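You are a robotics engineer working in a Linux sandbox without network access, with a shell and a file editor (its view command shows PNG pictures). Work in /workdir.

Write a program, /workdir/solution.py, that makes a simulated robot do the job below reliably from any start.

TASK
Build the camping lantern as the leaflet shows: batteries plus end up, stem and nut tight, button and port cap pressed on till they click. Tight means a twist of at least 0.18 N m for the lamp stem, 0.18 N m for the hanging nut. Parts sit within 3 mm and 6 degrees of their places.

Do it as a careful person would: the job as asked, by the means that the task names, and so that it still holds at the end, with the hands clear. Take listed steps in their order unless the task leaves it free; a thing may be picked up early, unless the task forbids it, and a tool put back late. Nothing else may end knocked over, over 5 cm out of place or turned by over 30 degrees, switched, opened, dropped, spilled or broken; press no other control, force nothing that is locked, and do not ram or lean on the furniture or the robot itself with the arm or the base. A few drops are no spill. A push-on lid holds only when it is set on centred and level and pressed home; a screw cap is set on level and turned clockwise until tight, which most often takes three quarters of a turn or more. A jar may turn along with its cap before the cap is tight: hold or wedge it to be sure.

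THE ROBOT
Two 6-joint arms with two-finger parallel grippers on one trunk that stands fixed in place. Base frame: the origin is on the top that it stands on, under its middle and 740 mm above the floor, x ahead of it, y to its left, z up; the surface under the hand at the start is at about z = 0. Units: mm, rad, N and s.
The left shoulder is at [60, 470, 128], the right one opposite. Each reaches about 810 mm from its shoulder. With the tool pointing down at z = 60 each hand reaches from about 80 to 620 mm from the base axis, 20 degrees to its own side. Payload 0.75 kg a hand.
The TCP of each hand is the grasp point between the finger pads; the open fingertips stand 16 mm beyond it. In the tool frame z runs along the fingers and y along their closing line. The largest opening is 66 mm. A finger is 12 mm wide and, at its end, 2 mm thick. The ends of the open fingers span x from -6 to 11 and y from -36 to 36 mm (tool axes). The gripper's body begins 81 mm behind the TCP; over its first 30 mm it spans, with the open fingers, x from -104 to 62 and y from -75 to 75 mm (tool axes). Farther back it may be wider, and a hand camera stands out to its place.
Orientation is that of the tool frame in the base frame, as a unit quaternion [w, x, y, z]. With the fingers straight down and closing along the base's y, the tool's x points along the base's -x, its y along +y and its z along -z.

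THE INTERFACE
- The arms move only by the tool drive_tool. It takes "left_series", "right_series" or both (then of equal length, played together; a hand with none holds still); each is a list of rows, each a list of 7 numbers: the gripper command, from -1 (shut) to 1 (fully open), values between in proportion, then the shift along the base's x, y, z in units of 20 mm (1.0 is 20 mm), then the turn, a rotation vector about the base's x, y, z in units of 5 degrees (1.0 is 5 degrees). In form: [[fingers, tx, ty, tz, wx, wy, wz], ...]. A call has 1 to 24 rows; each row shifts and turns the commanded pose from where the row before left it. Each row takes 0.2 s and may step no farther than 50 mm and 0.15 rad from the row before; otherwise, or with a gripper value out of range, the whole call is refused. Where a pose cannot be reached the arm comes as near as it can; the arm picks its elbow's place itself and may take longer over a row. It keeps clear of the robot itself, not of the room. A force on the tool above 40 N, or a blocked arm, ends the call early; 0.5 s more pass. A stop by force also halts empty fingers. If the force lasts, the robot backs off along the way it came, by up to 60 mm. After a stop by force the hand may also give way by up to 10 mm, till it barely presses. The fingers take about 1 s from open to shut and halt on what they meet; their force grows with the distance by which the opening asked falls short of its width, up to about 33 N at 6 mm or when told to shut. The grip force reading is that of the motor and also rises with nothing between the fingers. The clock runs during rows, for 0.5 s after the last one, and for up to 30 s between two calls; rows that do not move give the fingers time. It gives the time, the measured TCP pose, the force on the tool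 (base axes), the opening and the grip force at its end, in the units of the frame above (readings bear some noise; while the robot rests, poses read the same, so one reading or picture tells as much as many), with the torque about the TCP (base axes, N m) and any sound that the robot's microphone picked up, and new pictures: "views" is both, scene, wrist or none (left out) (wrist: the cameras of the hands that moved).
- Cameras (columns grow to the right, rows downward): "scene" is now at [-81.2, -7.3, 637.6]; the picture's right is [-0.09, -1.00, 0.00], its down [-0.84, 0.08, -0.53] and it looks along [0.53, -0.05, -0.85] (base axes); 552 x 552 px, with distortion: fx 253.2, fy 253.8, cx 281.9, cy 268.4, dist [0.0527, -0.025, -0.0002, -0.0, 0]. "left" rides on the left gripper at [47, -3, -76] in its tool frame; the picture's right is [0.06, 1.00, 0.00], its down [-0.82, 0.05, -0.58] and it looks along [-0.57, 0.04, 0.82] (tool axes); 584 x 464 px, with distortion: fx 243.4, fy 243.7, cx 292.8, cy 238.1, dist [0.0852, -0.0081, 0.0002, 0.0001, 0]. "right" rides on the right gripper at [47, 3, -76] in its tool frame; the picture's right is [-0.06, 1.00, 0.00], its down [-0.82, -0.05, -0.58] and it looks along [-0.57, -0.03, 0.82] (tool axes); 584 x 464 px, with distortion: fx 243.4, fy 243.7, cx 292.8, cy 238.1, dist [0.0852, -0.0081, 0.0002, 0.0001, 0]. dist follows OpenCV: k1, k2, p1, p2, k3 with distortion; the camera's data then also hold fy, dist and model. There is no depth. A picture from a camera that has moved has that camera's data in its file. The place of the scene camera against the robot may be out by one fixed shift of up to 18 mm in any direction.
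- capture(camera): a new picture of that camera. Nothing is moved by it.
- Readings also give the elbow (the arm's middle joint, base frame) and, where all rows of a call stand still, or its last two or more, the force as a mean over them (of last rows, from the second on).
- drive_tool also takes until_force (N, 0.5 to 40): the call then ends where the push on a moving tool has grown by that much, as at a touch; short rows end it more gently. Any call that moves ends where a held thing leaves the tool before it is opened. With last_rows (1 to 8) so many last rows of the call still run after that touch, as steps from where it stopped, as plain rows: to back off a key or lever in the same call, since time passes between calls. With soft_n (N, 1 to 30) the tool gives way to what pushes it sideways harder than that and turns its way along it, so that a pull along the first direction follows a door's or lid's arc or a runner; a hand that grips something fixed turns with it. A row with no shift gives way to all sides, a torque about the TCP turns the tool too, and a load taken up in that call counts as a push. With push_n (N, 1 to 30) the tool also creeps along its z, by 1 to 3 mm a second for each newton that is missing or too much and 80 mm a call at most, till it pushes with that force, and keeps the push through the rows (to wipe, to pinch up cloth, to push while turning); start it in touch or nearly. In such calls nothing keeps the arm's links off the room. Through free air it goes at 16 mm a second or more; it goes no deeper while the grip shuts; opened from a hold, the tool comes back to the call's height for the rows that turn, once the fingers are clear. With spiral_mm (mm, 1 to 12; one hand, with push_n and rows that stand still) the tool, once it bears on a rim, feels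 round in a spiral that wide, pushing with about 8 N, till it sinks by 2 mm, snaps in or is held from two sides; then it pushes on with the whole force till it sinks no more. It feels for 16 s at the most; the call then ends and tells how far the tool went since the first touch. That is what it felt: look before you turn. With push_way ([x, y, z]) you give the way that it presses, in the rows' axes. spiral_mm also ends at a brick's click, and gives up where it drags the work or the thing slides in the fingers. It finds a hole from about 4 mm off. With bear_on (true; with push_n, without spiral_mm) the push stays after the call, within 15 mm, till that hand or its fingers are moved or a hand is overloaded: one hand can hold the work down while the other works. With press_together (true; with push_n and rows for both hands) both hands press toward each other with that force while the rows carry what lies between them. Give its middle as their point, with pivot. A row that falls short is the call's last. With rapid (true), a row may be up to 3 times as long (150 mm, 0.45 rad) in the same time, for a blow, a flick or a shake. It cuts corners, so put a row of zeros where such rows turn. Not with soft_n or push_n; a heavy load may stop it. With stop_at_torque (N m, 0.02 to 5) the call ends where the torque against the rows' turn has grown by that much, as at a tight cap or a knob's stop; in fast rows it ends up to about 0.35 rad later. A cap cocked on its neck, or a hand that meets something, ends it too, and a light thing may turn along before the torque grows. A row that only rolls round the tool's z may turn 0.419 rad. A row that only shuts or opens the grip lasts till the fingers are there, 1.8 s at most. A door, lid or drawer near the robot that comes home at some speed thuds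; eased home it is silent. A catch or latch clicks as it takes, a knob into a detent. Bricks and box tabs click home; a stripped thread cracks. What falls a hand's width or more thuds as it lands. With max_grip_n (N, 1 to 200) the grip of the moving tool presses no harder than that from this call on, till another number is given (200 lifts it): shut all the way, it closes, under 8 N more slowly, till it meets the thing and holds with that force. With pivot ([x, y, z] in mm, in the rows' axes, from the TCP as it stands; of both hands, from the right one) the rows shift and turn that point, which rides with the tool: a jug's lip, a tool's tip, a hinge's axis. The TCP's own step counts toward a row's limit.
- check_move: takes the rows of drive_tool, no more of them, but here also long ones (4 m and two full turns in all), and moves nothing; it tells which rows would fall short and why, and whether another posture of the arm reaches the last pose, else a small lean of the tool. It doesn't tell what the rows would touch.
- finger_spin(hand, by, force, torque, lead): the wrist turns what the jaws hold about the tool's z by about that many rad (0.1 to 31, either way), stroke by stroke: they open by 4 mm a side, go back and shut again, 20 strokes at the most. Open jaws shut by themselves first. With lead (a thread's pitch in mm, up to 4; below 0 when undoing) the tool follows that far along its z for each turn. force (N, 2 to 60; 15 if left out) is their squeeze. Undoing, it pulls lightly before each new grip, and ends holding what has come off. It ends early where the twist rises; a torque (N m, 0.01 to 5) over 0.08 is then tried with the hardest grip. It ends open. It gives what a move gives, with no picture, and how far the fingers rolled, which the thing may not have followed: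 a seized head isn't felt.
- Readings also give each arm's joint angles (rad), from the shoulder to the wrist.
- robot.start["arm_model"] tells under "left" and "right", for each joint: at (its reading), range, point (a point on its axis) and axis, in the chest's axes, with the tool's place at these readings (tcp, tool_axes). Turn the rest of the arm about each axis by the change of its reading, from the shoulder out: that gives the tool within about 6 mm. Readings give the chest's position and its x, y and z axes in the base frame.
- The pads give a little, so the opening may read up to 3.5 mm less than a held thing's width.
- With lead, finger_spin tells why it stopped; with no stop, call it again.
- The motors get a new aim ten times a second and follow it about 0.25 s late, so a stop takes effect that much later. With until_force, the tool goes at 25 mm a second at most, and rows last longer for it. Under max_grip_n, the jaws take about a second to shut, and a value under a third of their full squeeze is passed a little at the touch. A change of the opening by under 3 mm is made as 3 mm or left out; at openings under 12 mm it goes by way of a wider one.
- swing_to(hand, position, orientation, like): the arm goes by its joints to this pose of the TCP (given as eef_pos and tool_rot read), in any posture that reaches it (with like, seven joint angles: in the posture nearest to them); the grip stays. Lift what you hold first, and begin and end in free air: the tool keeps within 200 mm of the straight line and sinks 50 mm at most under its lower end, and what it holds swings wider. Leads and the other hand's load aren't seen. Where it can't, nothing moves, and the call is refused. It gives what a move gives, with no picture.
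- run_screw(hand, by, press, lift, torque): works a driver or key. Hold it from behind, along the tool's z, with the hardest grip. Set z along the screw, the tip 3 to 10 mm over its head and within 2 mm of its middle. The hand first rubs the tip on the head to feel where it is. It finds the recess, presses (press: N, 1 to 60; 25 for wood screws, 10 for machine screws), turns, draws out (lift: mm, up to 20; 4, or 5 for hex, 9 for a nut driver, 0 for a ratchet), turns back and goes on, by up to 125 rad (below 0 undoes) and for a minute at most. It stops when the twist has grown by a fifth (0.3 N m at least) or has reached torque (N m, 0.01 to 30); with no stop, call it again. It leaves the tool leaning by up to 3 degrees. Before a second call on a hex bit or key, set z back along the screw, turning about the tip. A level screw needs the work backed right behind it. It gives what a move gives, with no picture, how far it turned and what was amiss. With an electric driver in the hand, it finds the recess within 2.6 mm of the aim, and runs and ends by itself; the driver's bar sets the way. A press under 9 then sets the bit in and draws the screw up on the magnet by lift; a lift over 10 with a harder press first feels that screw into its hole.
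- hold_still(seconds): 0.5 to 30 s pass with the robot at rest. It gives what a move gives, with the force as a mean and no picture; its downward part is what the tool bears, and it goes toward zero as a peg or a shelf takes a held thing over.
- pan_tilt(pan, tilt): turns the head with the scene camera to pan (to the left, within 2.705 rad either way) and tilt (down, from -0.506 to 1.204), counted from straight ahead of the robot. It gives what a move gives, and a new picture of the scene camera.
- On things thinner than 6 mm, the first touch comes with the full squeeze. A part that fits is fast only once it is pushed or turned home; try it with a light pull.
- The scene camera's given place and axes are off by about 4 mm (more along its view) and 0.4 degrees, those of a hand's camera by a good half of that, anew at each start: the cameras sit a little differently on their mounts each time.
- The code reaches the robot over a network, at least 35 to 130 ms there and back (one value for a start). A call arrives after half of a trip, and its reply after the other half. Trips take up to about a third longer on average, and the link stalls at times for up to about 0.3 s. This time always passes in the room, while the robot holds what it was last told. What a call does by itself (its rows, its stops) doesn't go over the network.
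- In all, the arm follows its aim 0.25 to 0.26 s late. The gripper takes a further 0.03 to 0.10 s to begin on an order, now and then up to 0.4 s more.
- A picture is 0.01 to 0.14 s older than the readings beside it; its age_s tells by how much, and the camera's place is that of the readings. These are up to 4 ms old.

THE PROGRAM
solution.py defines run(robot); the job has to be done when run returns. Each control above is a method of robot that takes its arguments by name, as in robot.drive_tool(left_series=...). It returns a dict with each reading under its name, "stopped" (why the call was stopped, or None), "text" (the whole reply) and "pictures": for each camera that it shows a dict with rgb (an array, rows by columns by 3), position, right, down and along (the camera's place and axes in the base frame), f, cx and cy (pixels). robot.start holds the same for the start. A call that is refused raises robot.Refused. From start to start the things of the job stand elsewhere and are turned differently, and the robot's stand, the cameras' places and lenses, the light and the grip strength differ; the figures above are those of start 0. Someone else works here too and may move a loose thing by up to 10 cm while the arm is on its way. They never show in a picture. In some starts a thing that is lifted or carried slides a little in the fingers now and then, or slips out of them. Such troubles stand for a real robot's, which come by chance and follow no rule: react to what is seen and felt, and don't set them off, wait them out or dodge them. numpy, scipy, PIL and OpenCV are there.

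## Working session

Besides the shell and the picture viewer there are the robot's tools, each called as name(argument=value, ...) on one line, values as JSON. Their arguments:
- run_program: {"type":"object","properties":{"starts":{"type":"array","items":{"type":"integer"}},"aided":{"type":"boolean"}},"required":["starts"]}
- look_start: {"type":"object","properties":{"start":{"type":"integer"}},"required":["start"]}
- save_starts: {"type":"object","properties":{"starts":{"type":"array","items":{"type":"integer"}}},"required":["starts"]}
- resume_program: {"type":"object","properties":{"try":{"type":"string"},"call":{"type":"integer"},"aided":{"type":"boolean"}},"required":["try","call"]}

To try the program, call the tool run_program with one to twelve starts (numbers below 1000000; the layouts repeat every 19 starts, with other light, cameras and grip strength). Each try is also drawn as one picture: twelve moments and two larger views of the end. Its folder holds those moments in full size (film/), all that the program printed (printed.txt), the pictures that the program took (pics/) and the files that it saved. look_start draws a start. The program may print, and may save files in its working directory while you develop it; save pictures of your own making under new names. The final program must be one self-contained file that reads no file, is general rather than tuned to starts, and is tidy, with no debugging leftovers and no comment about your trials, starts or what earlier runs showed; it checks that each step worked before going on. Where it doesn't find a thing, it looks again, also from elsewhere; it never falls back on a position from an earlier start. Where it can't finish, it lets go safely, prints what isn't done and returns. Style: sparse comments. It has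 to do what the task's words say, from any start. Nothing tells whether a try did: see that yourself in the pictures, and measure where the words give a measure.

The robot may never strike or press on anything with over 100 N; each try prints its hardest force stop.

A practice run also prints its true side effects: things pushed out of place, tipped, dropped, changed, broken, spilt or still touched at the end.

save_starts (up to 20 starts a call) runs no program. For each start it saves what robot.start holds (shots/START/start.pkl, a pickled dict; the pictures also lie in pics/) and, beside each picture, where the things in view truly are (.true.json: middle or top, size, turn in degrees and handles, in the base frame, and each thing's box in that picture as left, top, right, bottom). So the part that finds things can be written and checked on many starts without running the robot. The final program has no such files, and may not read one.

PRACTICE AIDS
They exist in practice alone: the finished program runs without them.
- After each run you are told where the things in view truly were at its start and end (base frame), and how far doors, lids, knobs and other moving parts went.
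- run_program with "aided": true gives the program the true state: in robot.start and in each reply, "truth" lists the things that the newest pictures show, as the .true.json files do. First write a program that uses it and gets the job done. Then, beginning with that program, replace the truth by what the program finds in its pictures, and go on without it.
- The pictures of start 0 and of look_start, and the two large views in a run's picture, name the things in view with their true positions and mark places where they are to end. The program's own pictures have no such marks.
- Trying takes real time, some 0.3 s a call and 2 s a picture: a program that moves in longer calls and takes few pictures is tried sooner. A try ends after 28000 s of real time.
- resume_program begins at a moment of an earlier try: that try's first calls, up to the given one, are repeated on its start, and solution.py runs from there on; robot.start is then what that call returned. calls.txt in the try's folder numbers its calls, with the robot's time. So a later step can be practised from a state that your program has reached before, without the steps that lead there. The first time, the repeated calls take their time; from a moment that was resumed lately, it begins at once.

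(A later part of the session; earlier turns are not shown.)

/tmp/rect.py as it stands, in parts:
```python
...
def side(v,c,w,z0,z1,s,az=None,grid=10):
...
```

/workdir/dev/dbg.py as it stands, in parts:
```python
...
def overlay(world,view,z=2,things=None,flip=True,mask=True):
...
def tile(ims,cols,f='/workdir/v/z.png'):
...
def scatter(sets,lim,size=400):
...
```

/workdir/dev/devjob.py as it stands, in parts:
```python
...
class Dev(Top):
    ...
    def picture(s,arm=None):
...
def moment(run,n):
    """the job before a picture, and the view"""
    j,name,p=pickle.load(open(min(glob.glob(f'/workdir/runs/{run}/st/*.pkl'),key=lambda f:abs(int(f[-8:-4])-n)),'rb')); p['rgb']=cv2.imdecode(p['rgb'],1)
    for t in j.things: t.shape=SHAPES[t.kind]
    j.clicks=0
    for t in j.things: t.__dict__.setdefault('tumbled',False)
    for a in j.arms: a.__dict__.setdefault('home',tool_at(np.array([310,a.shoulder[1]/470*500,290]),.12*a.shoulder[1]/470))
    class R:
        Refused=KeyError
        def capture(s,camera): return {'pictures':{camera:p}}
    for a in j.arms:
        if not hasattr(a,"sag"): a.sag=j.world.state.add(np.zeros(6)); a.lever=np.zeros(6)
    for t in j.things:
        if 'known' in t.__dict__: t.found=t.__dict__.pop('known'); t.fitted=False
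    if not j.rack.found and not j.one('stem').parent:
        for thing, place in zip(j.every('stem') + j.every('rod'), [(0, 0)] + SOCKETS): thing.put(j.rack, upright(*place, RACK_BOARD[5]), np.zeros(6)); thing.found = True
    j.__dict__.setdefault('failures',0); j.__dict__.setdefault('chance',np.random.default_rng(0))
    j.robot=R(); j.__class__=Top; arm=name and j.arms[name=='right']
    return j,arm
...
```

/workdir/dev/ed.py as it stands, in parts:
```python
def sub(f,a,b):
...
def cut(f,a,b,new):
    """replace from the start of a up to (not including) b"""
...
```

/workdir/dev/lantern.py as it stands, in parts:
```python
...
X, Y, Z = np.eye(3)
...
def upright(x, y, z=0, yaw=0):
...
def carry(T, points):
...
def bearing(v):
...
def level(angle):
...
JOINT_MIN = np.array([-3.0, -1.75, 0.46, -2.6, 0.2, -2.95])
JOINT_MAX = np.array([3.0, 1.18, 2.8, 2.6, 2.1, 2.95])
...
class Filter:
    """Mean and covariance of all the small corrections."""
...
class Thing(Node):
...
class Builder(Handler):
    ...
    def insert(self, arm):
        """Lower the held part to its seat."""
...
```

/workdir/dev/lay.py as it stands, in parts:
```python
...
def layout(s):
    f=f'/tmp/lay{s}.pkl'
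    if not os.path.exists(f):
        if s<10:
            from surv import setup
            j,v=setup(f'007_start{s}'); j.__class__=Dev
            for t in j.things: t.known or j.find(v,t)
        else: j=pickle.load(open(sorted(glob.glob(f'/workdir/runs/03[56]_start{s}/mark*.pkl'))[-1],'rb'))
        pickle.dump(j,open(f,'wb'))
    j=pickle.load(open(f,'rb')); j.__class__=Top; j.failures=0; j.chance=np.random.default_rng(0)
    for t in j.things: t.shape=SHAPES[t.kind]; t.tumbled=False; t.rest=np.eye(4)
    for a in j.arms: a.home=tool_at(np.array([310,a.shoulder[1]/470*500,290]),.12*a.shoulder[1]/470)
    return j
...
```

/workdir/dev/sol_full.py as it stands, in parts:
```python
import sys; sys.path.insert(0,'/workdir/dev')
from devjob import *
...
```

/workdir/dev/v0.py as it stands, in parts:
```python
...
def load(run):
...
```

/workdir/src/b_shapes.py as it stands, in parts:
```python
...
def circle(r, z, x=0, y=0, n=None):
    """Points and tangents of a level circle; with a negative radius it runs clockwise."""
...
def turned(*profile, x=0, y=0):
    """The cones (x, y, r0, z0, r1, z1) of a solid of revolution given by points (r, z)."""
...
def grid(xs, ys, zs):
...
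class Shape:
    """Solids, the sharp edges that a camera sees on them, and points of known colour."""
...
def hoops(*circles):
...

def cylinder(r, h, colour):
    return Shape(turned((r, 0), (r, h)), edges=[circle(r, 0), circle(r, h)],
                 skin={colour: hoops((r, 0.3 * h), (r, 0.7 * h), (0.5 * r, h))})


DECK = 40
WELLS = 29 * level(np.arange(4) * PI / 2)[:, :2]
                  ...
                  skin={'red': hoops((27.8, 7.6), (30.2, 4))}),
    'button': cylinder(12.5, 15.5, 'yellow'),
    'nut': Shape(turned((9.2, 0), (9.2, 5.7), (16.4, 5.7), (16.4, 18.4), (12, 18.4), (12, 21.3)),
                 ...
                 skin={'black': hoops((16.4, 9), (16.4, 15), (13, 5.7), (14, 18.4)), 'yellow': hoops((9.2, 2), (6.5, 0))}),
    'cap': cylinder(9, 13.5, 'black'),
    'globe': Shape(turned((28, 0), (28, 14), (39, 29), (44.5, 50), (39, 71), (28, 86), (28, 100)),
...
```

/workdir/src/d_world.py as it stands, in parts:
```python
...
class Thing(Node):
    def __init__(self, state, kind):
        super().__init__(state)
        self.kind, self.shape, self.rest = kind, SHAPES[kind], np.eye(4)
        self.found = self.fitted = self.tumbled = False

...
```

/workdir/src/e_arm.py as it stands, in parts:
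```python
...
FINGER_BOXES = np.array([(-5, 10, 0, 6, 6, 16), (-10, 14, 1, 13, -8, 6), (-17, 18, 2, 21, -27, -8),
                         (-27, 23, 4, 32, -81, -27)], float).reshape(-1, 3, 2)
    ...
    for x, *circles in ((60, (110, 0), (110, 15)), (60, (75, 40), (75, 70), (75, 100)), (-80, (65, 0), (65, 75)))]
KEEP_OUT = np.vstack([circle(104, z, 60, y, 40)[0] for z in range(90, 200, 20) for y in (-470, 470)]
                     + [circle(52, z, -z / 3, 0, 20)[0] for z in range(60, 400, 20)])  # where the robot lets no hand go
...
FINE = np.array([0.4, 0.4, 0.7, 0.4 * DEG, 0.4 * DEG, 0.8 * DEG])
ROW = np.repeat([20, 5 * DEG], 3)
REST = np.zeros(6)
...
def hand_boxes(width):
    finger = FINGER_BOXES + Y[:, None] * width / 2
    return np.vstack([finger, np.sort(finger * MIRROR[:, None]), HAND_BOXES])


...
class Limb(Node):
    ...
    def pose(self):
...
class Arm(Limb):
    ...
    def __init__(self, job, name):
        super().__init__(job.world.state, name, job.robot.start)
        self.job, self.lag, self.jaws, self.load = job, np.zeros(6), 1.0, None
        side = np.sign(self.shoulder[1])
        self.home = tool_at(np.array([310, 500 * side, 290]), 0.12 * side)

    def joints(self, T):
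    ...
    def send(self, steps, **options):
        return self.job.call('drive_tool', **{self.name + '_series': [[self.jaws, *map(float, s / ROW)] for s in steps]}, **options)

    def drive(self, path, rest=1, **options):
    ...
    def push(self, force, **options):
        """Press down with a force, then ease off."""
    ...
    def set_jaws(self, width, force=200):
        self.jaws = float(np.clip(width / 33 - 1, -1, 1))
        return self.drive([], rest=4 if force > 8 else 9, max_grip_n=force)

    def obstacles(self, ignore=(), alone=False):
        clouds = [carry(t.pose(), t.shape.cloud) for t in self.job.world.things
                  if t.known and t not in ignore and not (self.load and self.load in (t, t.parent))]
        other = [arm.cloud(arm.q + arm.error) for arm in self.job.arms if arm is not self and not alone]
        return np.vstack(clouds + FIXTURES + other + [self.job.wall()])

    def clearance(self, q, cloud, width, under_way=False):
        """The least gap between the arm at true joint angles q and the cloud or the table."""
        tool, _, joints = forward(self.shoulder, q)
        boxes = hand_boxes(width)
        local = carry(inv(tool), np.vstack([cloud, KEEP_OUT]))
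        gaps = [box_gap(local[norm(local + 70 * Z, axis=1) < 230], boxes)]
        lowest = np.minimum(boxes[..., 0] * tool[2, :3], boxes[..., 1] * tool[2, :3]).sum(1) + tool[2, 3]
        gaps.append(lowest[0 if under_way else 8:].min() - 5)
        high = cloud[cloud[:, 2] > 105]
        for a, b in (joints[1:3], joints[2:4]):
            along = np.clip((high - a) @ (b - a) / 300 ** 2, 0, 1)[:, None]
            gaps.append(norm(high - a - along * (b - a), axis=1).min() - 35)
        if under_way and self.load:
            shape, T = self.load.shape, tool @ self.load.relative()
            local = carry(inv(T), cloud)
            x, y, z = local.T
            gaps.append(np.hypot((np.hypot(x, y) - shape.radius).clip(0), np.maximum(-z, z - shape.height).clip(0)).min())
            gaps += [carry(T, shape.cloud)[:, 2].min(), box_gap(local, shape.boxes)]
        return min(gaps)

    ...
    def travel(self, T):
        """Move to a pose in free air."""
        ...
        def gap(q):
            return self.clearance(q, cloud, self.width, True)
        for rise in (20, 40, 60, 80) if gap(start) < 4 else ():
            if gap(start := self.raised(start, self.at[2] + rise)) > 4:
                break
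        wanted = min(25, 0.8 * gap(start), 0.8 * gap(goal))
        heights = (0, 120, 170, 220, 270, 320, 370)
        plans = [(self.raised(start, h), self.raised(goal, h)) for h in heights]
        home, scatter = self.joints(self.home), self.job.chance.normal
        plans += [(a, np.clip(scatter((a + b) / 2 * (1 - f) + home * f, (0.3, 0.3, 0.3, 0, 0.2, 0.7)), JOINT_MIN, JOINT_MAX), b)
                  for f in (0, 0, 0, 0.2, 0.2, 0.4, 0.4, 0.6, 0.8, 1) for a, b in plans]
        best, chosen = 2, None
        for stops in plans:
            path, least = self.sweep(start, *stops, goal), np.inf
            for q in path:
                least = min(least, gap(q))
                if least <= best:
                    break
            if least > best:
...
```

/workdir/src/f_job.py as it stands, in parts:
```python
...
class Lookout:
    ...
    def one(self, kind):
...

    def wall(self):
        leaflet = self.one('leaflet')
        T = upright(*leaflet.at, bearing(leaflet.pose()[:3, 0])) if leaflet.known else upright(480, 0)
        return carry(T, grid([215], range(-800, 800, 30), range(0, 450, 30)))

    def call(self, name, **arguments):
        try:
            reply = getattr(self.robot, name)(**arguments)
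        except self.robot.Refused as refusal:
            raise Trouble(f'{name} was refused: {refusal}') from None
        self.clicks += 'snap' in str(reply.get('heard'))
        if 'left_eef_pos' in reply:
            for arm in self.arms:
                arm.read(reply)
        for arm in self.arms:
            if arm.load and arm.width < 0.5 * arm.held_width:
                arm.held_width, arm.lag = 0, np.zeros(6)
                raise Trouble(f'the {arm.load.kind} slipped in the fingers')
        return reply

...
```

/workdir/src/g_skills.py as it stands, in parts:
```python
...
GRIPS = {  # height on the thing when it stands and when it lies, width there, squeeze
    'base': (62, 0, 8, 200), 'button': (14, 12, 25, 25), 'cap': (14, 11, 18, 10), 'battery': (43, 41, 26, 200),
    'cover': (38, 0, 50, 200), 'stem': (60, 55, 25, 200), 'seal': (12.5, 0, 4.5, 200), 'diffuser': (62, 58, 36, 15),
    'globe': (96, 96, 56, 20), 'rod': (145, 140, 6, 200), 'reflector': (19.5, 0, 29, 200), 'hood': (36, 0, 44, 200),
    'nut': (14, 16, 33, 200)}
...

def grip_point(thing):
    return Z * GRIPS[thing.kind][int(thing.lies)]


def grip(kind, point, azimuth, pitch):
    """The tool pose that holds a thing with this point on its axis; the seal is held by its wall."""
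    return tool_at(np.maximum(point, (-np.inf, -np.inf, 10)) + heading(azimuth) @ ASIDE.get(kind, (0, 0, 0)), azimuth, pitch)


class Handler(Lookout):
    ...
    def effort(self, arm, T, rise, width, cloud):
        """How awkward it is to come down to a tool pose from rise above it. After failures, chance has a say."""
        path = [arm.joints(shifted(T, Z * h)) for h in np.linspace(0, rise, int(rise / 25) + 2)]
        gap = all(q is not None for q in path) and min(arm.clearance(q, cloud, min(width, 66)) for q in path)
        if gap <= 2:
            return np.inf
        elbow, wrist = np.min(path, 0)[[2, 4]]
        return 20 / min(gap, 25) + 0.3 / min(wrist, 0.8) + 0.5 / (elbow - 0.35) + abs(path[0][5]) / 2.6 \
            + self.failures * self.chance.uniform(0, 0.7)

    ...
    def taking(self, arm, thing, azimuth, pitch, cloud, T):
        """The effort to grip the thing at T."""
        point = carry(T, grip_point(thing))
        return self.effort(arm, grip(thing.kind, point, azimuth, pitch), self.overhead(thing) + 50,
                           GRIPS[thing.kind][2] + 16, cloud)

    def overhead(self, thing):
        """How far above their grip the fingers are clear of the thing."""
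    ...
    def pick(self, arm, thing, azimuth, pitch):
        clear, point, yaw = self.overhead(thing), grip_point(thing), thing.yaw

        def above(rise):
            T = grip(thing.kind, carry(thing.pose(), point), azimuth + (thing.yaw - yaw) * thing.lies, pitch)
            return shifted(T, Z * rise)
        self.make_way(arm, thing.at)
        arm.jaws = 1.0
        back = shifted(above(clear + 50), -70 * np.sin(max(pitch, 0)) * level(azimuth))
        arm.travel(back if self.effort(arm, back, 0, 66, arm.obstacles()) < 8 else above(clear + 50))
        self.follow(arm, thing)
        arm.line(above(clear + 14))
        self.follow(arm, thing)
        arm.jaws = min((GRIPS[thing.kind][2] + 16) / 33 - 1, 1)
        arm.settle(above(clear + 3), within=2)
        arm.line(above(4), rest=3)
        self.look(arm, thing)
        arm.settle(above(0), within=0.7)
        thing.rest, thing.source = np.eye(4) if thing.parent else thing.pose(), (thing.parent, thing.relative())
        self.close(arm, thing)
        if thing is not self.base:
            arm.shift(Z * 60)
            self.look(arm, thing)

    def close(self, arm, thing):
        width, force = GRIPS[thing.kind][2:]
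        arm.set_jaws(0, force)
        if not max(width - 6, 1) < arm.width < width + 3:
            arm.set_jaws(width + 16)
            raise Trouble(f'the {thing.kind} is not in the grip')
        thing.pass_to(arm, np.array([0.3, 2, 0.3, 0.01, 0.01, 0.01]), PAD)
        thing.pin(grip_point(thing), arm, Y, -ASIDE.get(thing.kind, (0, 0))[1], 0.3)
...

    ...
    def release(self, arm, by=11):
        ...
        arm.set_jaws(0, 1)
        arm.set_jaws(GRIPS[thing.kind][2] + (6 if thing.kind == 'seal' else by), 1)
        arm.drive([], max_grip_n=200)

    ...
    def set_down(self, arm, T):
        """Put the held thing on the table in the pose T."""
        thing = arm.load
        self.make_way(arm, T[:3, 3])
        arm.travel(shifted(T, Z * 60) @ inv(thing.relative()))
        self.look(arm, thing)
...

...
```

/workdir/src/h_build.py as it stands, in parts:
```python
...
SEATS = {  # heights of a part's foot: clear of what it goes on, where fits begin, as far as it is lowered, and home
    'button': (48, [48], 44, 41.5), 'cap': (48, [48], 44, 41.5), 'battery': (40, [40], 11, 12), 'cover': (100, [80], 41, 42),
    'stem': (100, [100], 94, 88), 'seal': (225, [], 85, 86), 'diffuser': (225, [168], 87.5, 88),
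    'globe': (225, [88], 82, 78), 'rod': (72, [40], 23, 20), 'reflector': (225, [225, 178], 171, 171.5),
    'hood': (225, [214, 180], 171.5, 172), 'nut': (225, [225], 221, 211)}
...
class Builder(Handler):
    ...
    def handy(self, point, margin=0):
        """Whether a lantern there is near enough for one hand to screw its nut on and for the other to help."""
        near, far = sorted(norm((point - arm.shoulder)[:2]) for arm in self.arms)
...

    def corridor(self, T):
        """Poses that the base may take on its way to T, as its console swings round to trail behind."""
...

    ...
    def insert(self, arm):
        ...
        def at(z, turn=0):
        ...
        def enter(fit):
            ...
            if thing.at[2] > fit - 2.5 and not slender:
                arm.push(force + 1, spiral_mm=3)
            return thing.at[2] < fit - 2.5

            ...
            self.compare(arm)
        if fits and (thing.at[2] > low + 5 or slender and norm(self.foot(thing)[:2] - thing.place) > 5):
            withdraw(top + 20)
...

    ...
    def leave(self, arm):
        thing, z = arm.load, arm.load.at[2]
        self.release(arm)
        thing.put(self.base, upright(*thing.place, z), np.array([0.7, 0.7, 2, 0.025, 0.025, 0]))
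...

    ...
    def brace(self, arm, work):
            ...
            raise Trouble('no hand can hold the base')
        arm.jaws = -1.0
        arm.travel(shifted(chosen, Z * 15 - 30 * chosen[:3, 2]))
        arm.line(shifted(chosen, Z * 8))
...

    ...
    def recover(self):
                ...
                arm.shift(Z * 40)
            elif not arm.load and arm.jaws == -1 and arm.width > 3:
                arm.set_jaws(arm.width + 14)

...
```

```bash
cd /workdir/dev; python see.py 039_start105 raw cap:2.2 135 137 141 147 155 156 175 176; cp ../v/z.png ../v/z1.png; cat > /tmp/s2.py <<'E'
import sys,os,re; sys.path.insert(0,'/workdir/dev')
from devjob import *
ims=[]
for run,n in [a.split(':') for a in sys.argv[1:]]:
    j,arm=moment(run,int(n)); v=j.picture(arm); im=overlay(j.world,v,1,flip=bool(arm),mask=False,things=[Thing(Filter(),'cap')]); cv2.putText(im,run[4:]+' '+n,(4,16),0,.55,(0,255,255),2); ims.append(im)
tile(ims,min(3,len(ims)))
E
python lg.py 039_start104 60 175 160 | grep -v "survey\|look s" | head -60; python /tmp/s2.py 039_start105:133 039_start107:73 039_start107:86
```

```text
60 look r butt:0.85,4 leaf:0.50,2
69 look r butt:0.80,3 leaf:0.68,1 base:0.82,0 [126.4, 150.3, 57.4]), 0.8, 0.80051136, 22.7)
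69 pick r button 33 0 w22.7
69 TEST DROP button
72 drive_tool heard: thud
74 install button TROUBLE test drop
78 install button
80 hunt button
82 look r leaf:0.68,2 hood:0.79,4 !nut
82 hunt button [ 439. -150. 13.] lean 90 yaw -162
82 pick r button -162 -30
85 look r !butt:0.37,2 leaf:0.96,0 base:0.82,3 !nut
85 pick r button -162 -30 TROUBLE the button is not where it was
85 install button TROUBLE the button is not where it was
85 install button
88 hunt button
90 look r leaf:0.74,1 hood:0.78,5
90 hunt button [ 444. -148. 8.] lean 0 yaw 2
90 pick r button 48 0
92 look r !butt:0.31,1 leaf:0.78,0 !nut
92 pick r button 48 0 TROUBLE the button is not where it was
92 install button TROUBLE the button is not where it was
92 install button
94 hunt button
96 look r leaf:0.83,1 hood:0.84,2 !nut
98 look r leaf:0.65,1 hood:0.87,4
100 look r leaf:0.76,1 hood:0.86,7
100 hunt button [ 444. -148. 8.] lean 0 yaw 1
100 pick r button -12 0
102 look r !butt:0.26,1 leaf:0.82,1 !nut
102 pick r button -12 0 TROUBLE the button is not where it was
102 install button TROUBLE the button is not where it was
102 install button
104 hunt button
106 look r leaf:0.72,1 hood:0.80,3 !nut
108 look r base:0.83,1 hood:0.82,1 !nut
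110 look r leaf:0.64,1 hood:0.82,3
110 hunt button [ 444. -148. 8.] lean 0 yaw 3
110 pick r button 78 0
112 look r !butt:0.39,1 leaf:0.90,1 !nut
112 pick r button 78 0 TROUBLE the button is not where it was
112 install button TROUBLE the button is not where it was
112 install button
115 hunt button
117 look r leaf:0.71,0 hood:0.83,4 !nut
117 hunt button [ 442. -149. 13.] lean 90 yaw -161
117 pick r button -161 -30
120 look r butt:0.51,2 leaf:0.93,1 base:0.83,1 !nut
122 look r butt:0.53,1 leaf:0.96,1 !nut
126 look r !butt:0.43,1
132 look r butt:0.57,2 leaf:0.97,0 !nut [ 74.4, 192.8, 66.2]), 89.0, 0.5700564, 22.6)
132 pick r button -161 -30 w22.6
138 look r base:0.71,4 rack:0.81,6 !batt !nut [-18.9, -81.3, 72.8]), 2.2, 0.672082, 22.6)
139 look l base:0.75,2 !butt !glob [-18.8, -81.3, 72.9]), 2.2, False, 22.6)
(-0.8 -1.0 62.8 F3)(0.2 -0.2 58.6 F5) 142 look r base:0.58,1 rack:0.88,7 !diff !nut !butt [-18.3, -84.7, 57.9]), 1.3, False, 22.6)
143 look l base:0.75,1 !glob [-18.7, -84.4, 56.4]), 2.2, 0.8189928, 22.6)
(-0.2 0.2 54.7 F5)(0.6 0.0 53.5 F4)(0.2 -0.1 52.7 F3) ...  52.4 F11)(-2.2 -0.5 52.4 F12)~ 152 drive_tool the right tool went since the first touch: [-1.5, 2.7, -4.0]
~ 155 look r base:0.61,3 rack:0.85,1 !nut [-26.2, -84.3, 66.1]), 1.6, 0.48925602, 22.5)
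156 look l base:0.77,2 !butt !glob [-26.2, -84.2, 66.2]), 1.6, False, 22.5)
(-4.3 -1.1 60.0 F-6)(-3.0 -0.5 60.1 F-6)(-1.4 0.4 58.6 F-7) 160 look r base:0.61,0 rack:0.85,2 !diff !nut !butt [-19.9, -84.1, 58.5]), 0.3, False, 22.5)
```

View /workdir/v/z1.png

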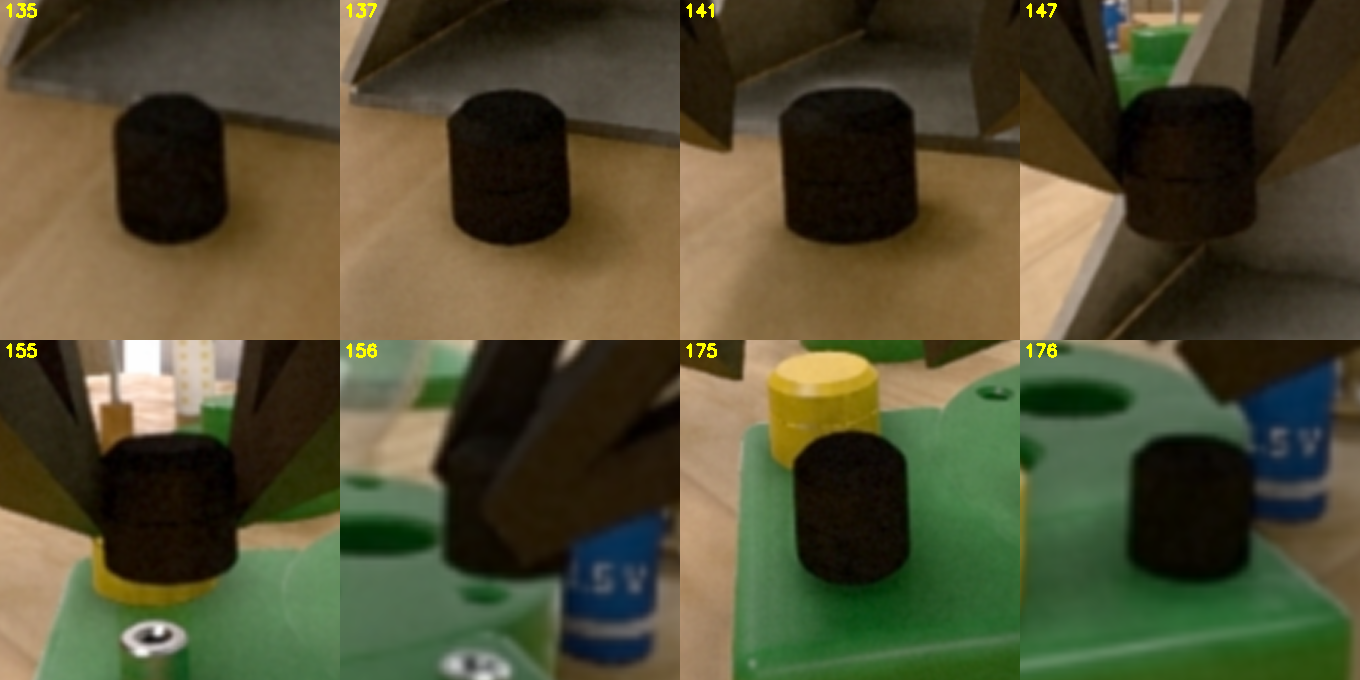

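View /workdir/v/z.png

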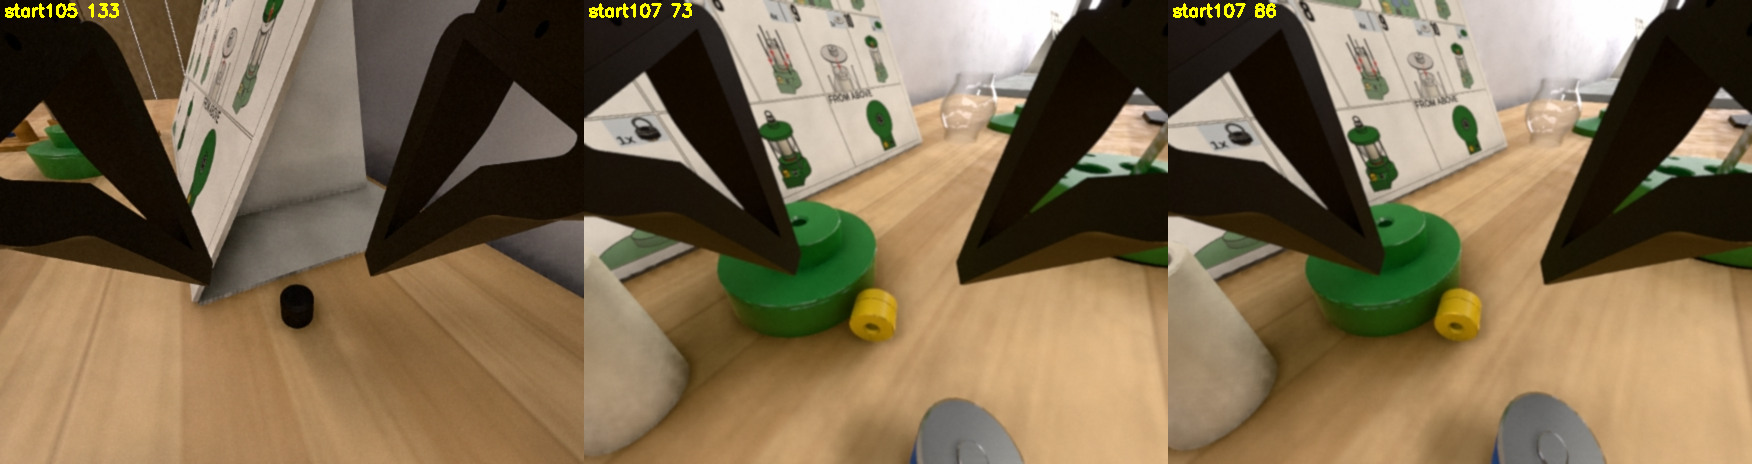

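```bash
cd /workdir/dev; python slips.py | cut -c1-200; python see.py 039_start104 dots button:2 82 85 90 92 102 117 120 126
```

```text
020_start1 207 l w 48.8 0.0 calls 4 dt 7.7 [ -3.  -6. 126.] 16 stopped in row 4 (left hand): the held thing left the tool; the commanded pose is now the  None
021_start1 41 l w 48.8 15.3 calls 1 dt 2.7 [ 1.  0. 57.] 7 stopped in row 7 (left hand): the held thing left the tool; the commanded pose is now the  None
021_start1 55 l w 48.5 0.0 calls 1 dt 2.9 [ 0.  1. 56.] 7 stopped in row 7 (left hand): the held thing left the tool; the commanded pose is now the  None
021_start1 114 l w 24.8 4.5 calls 1 dt 2.1 [-1.  1. 48.] 7 stopped in row 6 (left hand): the held thing left the tool; the commanded pose is now the  None
036_start12 310 l w 24.6 0.0 calls 1 dt 2.7 [-0.  1. 58.] 7 stopped in row 7 (left hand): the held thing left the tool; the commanded pose is now the  None
037_start18 234 l w 4.7 0.0 calls 1 dt 2.3 [ 0. -0. 58.] 7 stopped in row 7 (left hand): the held thing left the tool; the commanded pose is now the  None
038_start103 199 l w 24.9 4.6 calls 1 dt 2.1 [ 0.  1. 49.] 7 stopped in row 6 (left hand): the held thing left the tool; the commanded pose is now the  None
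038_start22 556 l w 49.1 0.0 calls 1 dt 2.5 [-2. -0. 57.] 7 stopped in row 7 (left hand): the held thing left the tool; the commanded pose is now the  None
039_start104 45 r w 7.5 0.2 calls 1 dt 3.2 [-46. -48.  -2.] 13  None
039_start21 703 r w 56.7 24.8 calls 1 dt 2.1 [-0.  1. 49.] 7 stopped in row 6 (right hand): the held thing left the tool; the commanded pose is now the None
039_start21 1627 r w 28.2 0.0 calls 1 dt 2.2 [ 1. -1. 47.] 7 stopped in row 6 (right hand): the held thing left the tool; the commanded pose is now the None
039_start26 197 l w 24.6 0.0 calls 1 dt 2.2 [ 1.  1. 53.] 7 stopped in row 6 (left hand): the held thing left the tool; the commanded pose is now the  None
039_start29 39 r w 7.2 0.0 calls 1 dt 3.6 [-67. -13.  -2.] 12 stopped in row 12 (right hand): the held thing left the tool; the commanded pose is now th None
039_start33 180 r w 24.6 0.0 calls 5 dt 12.2 [ -6.   3. 124.] 15 stopped in row 5 (right hand): the held thing left the tool; the commanded pose is now the None
039_start34 79 r w 7.4 0.0 calls 1 dt 3.7 [-75. -47.   0.] 17 stopped in row 14 (right hand): the held thing left the tool; the commanded pose is now th None
```

View /workdir/v/z.png

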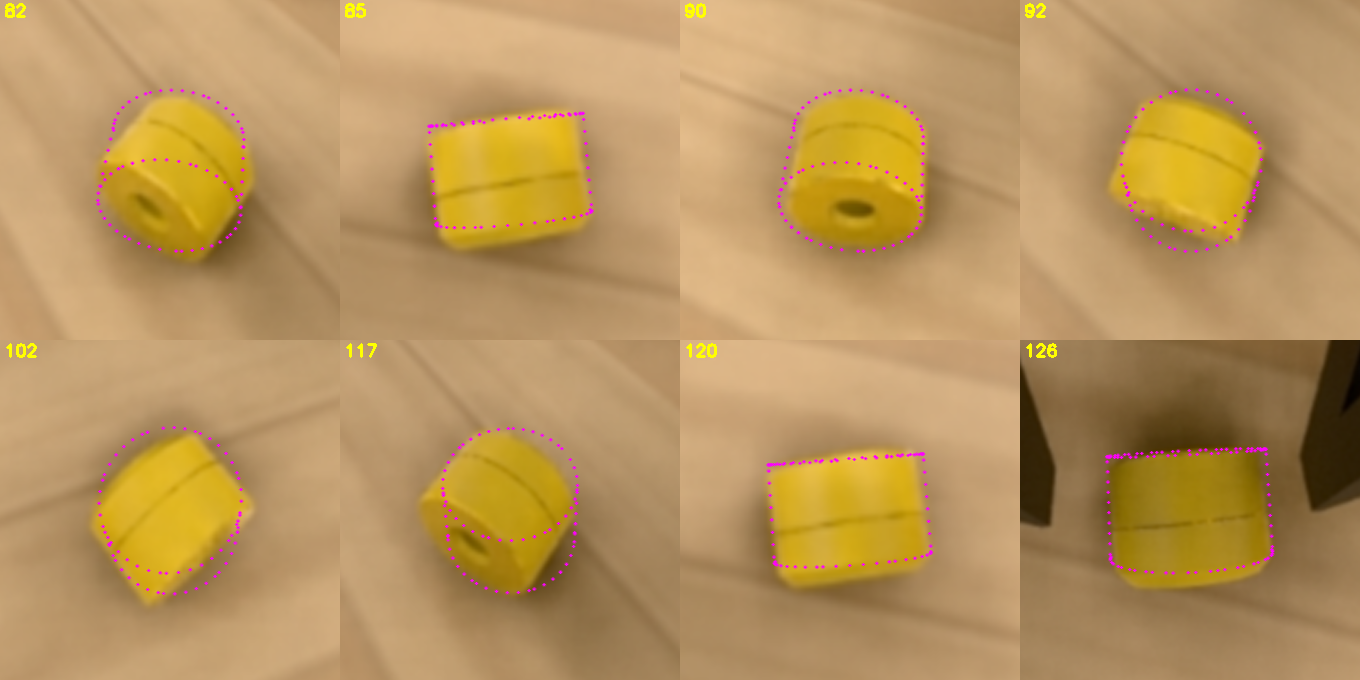

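```bash
cd /workdir/dev; cp -r ../src /tmp/src_039; cat > /tmp/e.py <<'E'
import sys; sys.path.insert(0,'/workdir/dev')
from ed import *
# shapes
cut('b_shapes.py','def cylinder(','DECK = 40','''def knob(r, h, colour):
    return Shape(turned((r, 0), (r, h - 2.3), (r - 2.3, h)), edges=[circle(r, 0), circle(r, h - 2.3), circle(r - 2.3, h)],
                 skin={colour: hoops((r, 0.3 * h), (r, 0.6 * h), (0.5 * r, h), (0.7 * r, 0))})


''')
sub('b_shapes.py',"cylinder(12.5, 15.5, 'yellow')","knob(12.3, 18, 'yellow')")
sub('b_shapes.py',"cylinder(9, 13.5, 'black')","knob(9, 16, 'black')")
# jaws
sub('e_arm.py',"self.job, self.lag, self.jaws, self.load = job, np.zeros(6), 1.0, None","self.job, self.lag, self.opening, self.load = job, np.zeros(6), 66, None")
sub('e_arm.py',"""        return self.job.call('drive_tool', **{self.name + '_series': [[self.jaws, *map(float, s / ROW)] for s in steps]}, **options)
""","""        rows = [[min(self.opening / 33 - 1, 1.0), *map(float, step / ROW)] for step in steps]
        return self.job.call('drive_tool', **{self.name + '_series': rows}, **options)
""")
sub('e_arm.py',"        self.jaws = float(np.clip(width / 33 - 1, -1, 1))\n","        self.opening = width\n")
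sub('e_arm.py',"    finger = FINGER_BOXES + Y[:, None] * width / 2\n","    finger = FINGER_BOXES + Y[:, None] * min(width, 66) / 2\n")
sub('e_arm.py',"return self.clearance(q, cloud, self.width, True)","return self.clearance(q, cloud, self.width if self.load else self.opening, True)")
sub('e_arm.py',"circle(104, z, 60, y, 40)","circle(116, z, 60, y, 48)")
sub('e_arm.py',"""        gaps.append(lowest[0 if under_way else 8:].min() - 5)
""","""        gaps += [lowest[0 if under_way else 8:].min() - 5, level(q[0]) @ (joints[3] - self.shoulder) - 50]
""")
sub('e_arm.py',"""        plans += [(a, np.clip(scatter((a + b) / 2 * (1 - f) + home * f, (0.3, 0.3, 0.3, 0, 0.2, 0.7)), JOINT_MIN, JOINT_MAX), b)
""","""        plans += [(a, scatter((a + b) / 2 * (1 - f) + home * f, DETOUR).clip(JOINT_MIN + DETOUR, JOINT_MAX - DETOUR), b)
""")
sub('e_arm.py',"ROW = np.repeat","DETOUR = np.array([0.3, 0.3, 0.3, 0, 0.2, 0.7])\nROW = np.repeat")
sub('g_skills.py',"min(arm.clearance(q, cloud, min(width, 66)) for q in path)","min(arm.clearance(q, cloud, width) for q in path)")
sub('g_skills.py',"""        arm.jaws = 1.0
        back =""","""        arm.opening = grip_width(thing) + 16
        back =""")
sub('g_skills.py',"        arm.jaws = min((GRIPS[thing.kind][2] + 16) / 33 - 1, 1)\n","")
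sub('g_skills.py',"        arm.jaws = 1.0\n        arm.travel(chosen)","        arm.opening = 66\n        arm.travel(chosen)")
sub('g_skills.py',"            arm.jaws = 1.0\n","            arm.opening = 66\n")
sub('h_build.py',"        arm.jaws = -1.0\n","        arm.opening = 0\n")
sub('h_build.py',"arm.jaws == -1 and","not arm.opening and")
# leaflet stand
cut('f_job.py',"    def wall(self):","    def call(",'''    def backdrop(self):
        """Points on the leaflet's stand and on the wall behind it."""
        leaflet = self.one('leaflet')
        T = upright(*leaflet.at, bearing(leaflet.pose()[:3, 0])) if leaflet.known else upright(480, 0)
        stand = grid(range(0, 181, 20), (-211, 211), range(5, 246, 20))
        return carry(T, np.vstack([stand[stand[:, 2] < 10 + 1.4 * stand[:, 0]], grid([215], range(-800, 800, 30), range(0, 450, 30))]))

''')
sub('e_arm.py',"self.job.wall()","self.job.backdrop()")
# base
cut('h_build.py','        """Whether a lantern there is near','    def corridor','''        """Whether one hand can screw the nut onto a lantern there, the other help, and the rods be brought to its far side."""
        reach = [norm((point - arm.shoulder)[:2]) + margin for arm in self.arms]
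        return min(reach) < 492 and max(reach) < 560 and reach[int(self.rack.at[1] < 0)] < 522 and point[0] > 160 + margin

''')
sub('h_build.py',"arm.push(force + 1, spiral_mm=3)","arm.push(force + 1, spiral_mm=3 + attempt)")
sub('h_build.py',"- thing.place) > 5):","- thing.place) > 9):")
sub('h_build.py',"        thing, z = arm.load, arm.load.at[2]\n","        thing = arm.load\n        z = SEATS['globe'][3] if thing.kind == 'globe' else thing.at[2]\n")
sub('g_skills.py',"'rod': (145, 140,","'rod': (147, 145,")
# end grip
cut('g_skills.py',"def grip_point(thing):","def grip(kind",'''def grip_point(thing):
    return thing.shape.middle if thing.endwise else Z * GRIPS[thing.kind][int(thing.lies)]


def grip_width(thing):
    return thing.shape.height + 2 if thing.endwise else GRIPS[thing.kind][2]


''')
sub('d_world.py',"self.found = self.fitted = self.tumbled = False","self.found = self.fitted = self.tumbled = self.endwise = False")
sub('g_skills.py',"""self.overhead(thing) + 50,
                           GRIPS[thing.kind][2] + 16, cloud)""","""self.overhead(thing) + 50, grip_width(thing) + 16, cloud)""")
sub('g_skills.py',"        width, force = GRIPS[thing.kind][2:]\n        arm.set_jaws(0, force)","        width = grip_width(thing)\n        arm.set_jaws(0, GRIPS[thing.kind][3])")
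sub('g_skills.py',"arm.set_jaws(GRIPS[thing.kind][2] + (6 if","arm.set_jaws(grip_width(thing) + (6 if")
E
python /tmp/e.py; cd ..; python build.py; cd dev; sed -i "s/    for t in j.things: t.__dict__.setdefault('tumbled',False)/    for t in j.things: t.__dict__.setdefault('tumbled',False); t.__dict__.setdefault('endwise',False)\n    for a in j.arms: a.__dict__.setdefault('opening',66)/" devjob.py; sed -i "s/t.tumbled=False;/t.tumbled=t.endwise=False;/" lay.py; grep -n "jaws" ../src/*.py | grep -v set_jaws;  python see.py 039_start104 dots button:2 85 120 126 132 60 69 138 143; cp ../v/z.png ../v/z1.png; python see.py 039_start105 dots cap:2 120 135 137 141 147 155 175 176; python -c "
import cv2,numpy as np
cv2.imwrite('../v/z.png',np.vstack([cv2.imread('../v/z1.png'),cv2.imread('../v/z.png')]))"
```

```text
1874 lines
```

View /workdir/v/z.png

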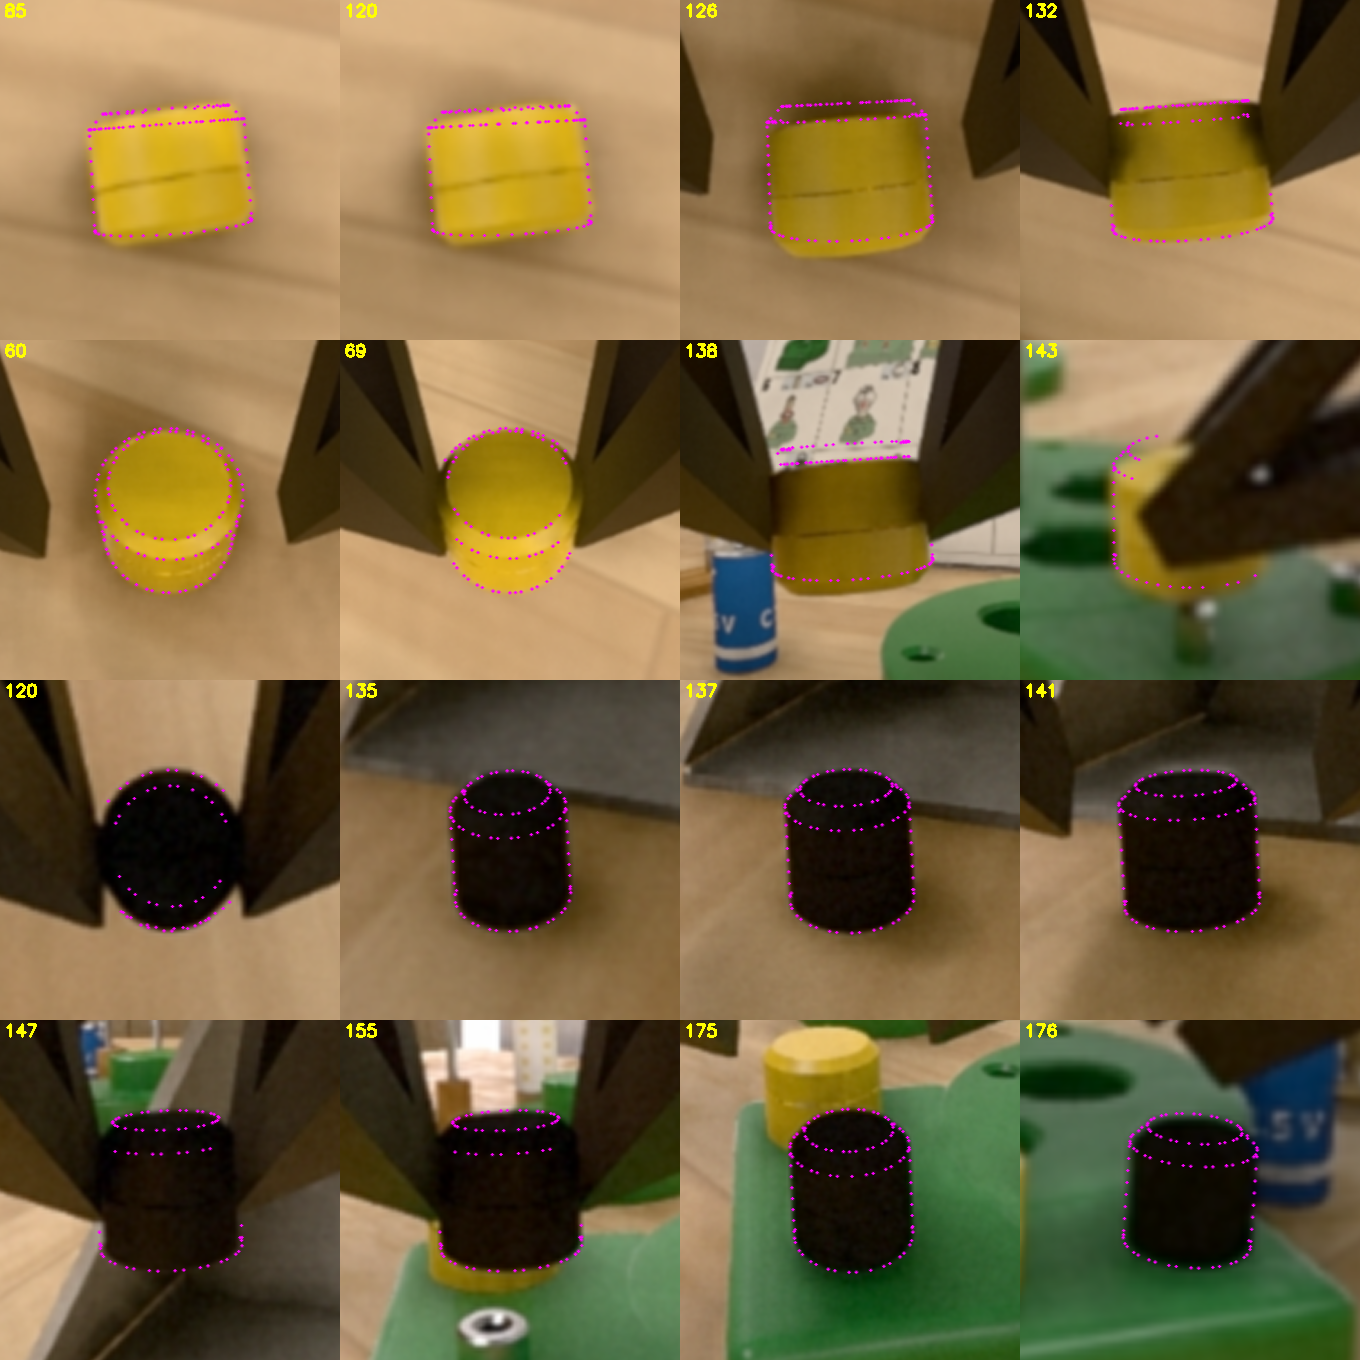

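```bash
cd /workdir/dev; cat dt.py; cat drops.py | head -30; grep -h "^button\|^cap" ../runs/038_start10[0-3]/printed.txt | head -30; python see.py 039_start104 raw button:2.5 175 200 230 260 290 330 380 420
```

```text
from drops import *
ims=[]
def tile1(j,v,t,tag):
    im=zoom(j.world,v,t,190,1.9 if t.kind=='nut' else 1.4,t.kind in('cap','button','globe')); uv=v.project(carry(t.pose(),t.shape.cloud)); c=(uv.max(0)+uv.min(0))/2; z=95/((uv.max(0)-uv.min(0)).max()/2*(1.9 if t.kind=='nut' else 1.4)+3)*(-1 if v.camera.parent else 1)
    a,b=(tuple(((u-c)*z+95).astype(int)) for u in v.project(carry(t.pose(),[0*Z,Z*(43 if t.kind=='nut' else t.shape.height)]))); cv2.arrowedLine(im,a,b,(0,0,255),1); cv2.putText(im,tag,(3,12),0,.4,(0,0,0),1); ims.append(im)
for run,kind,far,n0,n1,ns in drops():
    if kind not in sys.argv[1:]: continue
    tr=fell(run,kind,n0,n1); p=None; o=[]
    for n in [n1]+ns:
        j,arm=moment(run,n); v,seen=j.look(arm); t=[t for t in j.every(kind) if not t.found][-1]; t.tumbled=True
        if tr and kind=='battery': p=tr['centre']
        if p is not None: t.put(None,upright(*p),np.zeros(6))
        if p is not None and not v.shows(np.array([p]))[0]: continue
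        ok=j.find(v,t,50 if p is not None else np.inf)
        if ok and n==n1: p=t.middle
        o+=[n,'%.2f'%t.score,ok and (round(lean(t.pose())/DEG),round(t.yaw/DEG)),ok and j.world.wrong_way_round(v,t),'|']
        if ok and (n!=n1 or kind=='rod'): tile1(j,v,t,run[-3:]+' %d'%n)
    print(run[-3:],kind,tr and (tr['tilt'],tr['yaw']),*o)
tile(ims,8)
from devjob import *
import re
def drops():
    out=[]
    for s in (100,101,102,103):
        t=open(f'/workdir/runs/038_start{s}/printed.txt').read()
        for m in re.finditer(r'([a-z]+) ([01]) (\d+) (\d+)((?: \d+)*);',t): out.append((f'038_start{s}',m[1],int(m[2]),int(m[3]),int(m[4]),[int(x) for x in m[5].split()]))
    return out
def raw(run,n):
    j,name,p=pickle.load(open(f'/workdir/runs/{run}/st/{n:04d}.pkl','rb')); im=cv2.imdecode(p['rgb'],1)[...,::-1]
    return np.ascontiguousarray(im[::-1,::-1] if name else im),p['truth']
NAME={'battery':'battery','diffuser':'tube','globe':'globe','rod':'rod','stem':'stem','cover':'cover','hood':'hood','reflector':'reflector'}
def fell(run,kind,n0,n1):
    if kind not in NAME: return None
    a,b=([t for t in raw(run,n)[1] if NAME[kind] in t['name'] and (kind=='cover')==('cover' in t['name'])] for n in (n0,n1))
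    return max(b,key=lambda t:min([norm(np.subtract(t['centre'],u['centre'])) for u in a]+[999])) if b else None
def crop(v,p,r,size=250):
    c=v.project(np.array([p],float))[0]; h=r*v.f[0]/norm(p-v.camera.at); z=size/2/h; s=1 if v.camera.parent is None else -1
    M=np.array([[s*z,0,size/2-s*z*c[0]],[0,s*z,size/2-s*z*c[1]]])
    return cv2.warpAffine((255*(np.clip(v.rgb[...,::-1],0,255)/255)**.8).astype(np.uint8),M,(size,size),flags=cv2.INTER_CUBIC)
button 0 24 42 45 47;   68 drive_tool heard: thud truth: [{'name': 'lantern base', 'centre': [386.0, 32.0, 50.0], 'size': [128.0, 168.0, 100.0], 'yaw': -93.0, 'tilt': 0, 'foot_top_z': [0.0, 100.0]}, {'name': 'large battery', 'centre': [523.0, 226.0, 25.0], 
cap 1 50 73 76 78; battery 0 81 99 101 103;   121 drive_tool heard: thud truth: [{'name': 'lantern base', 'centre': [386.0, 32.0, 50.0], 'size': [128.0, 168.0, 100.0], 'yaw': -93.0, 'tilt': 0, 'foot_top_z': [0.0, 100.0]}, {'name': 'large battery', 'centre': [523.0, 226.0, 25.0], 
button 1 22 43 46 48; cap 0 51 68 70 72;   90 drive_tool heard: thud truth: [{'name': 'lantern base', 'centre': [376.0, -88.0, 50.0], 'size': [128.0, 168.0, 100.0], 'yaw': 114.0, 'tilt': 0, 'foot_top_z': [0.0, 100.0]}, {'name': 'large battery', 'centre': [130.0, 182.0, 25.0],
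button 0 22 38 40 42;   57 drive_tool heard: thud truth: [{'name': 'lantern base', 'centre': [341.0, -94.0, 50.0], 'size': [128.0, 168.0, 100.0], 'yaw': 79.0, 'tilt': 0, 'foot_top_z': [0.0, 100.0]}, {'name': 'large battery', 'centre': [382.0, 63.0, 25.0], '
cap 1 44 61 63 65; battery 0 67 85 87 89;   104 drive_tool heard: thud truth: [{'name': 'lantern base', 'centre': [341.0, -94.0, 50.0], 'size': [128.0, 168.0, 100.0], 'yaw': 79.0, 'tilt': 0, 'foot_top_z': [0.0, 100.0]}, {'name': 'large battery', 'centre': [382.0, 63.0, 25.0], '
button 1 29 48 51 53;   60 drive_tool truth: [{'name': 'lantern base', 'centre': [218.0, -64.0, 50.0], 'size': [128.0, 168.0, 100.0], 'yaw': 30.0, 'tilt': 0, 'foot_top_z': [0.0, 100.0]}, {'name': 'large battery', 'centre': [335.0, 142.0, 25.0], 
cap the right arm fell short
```

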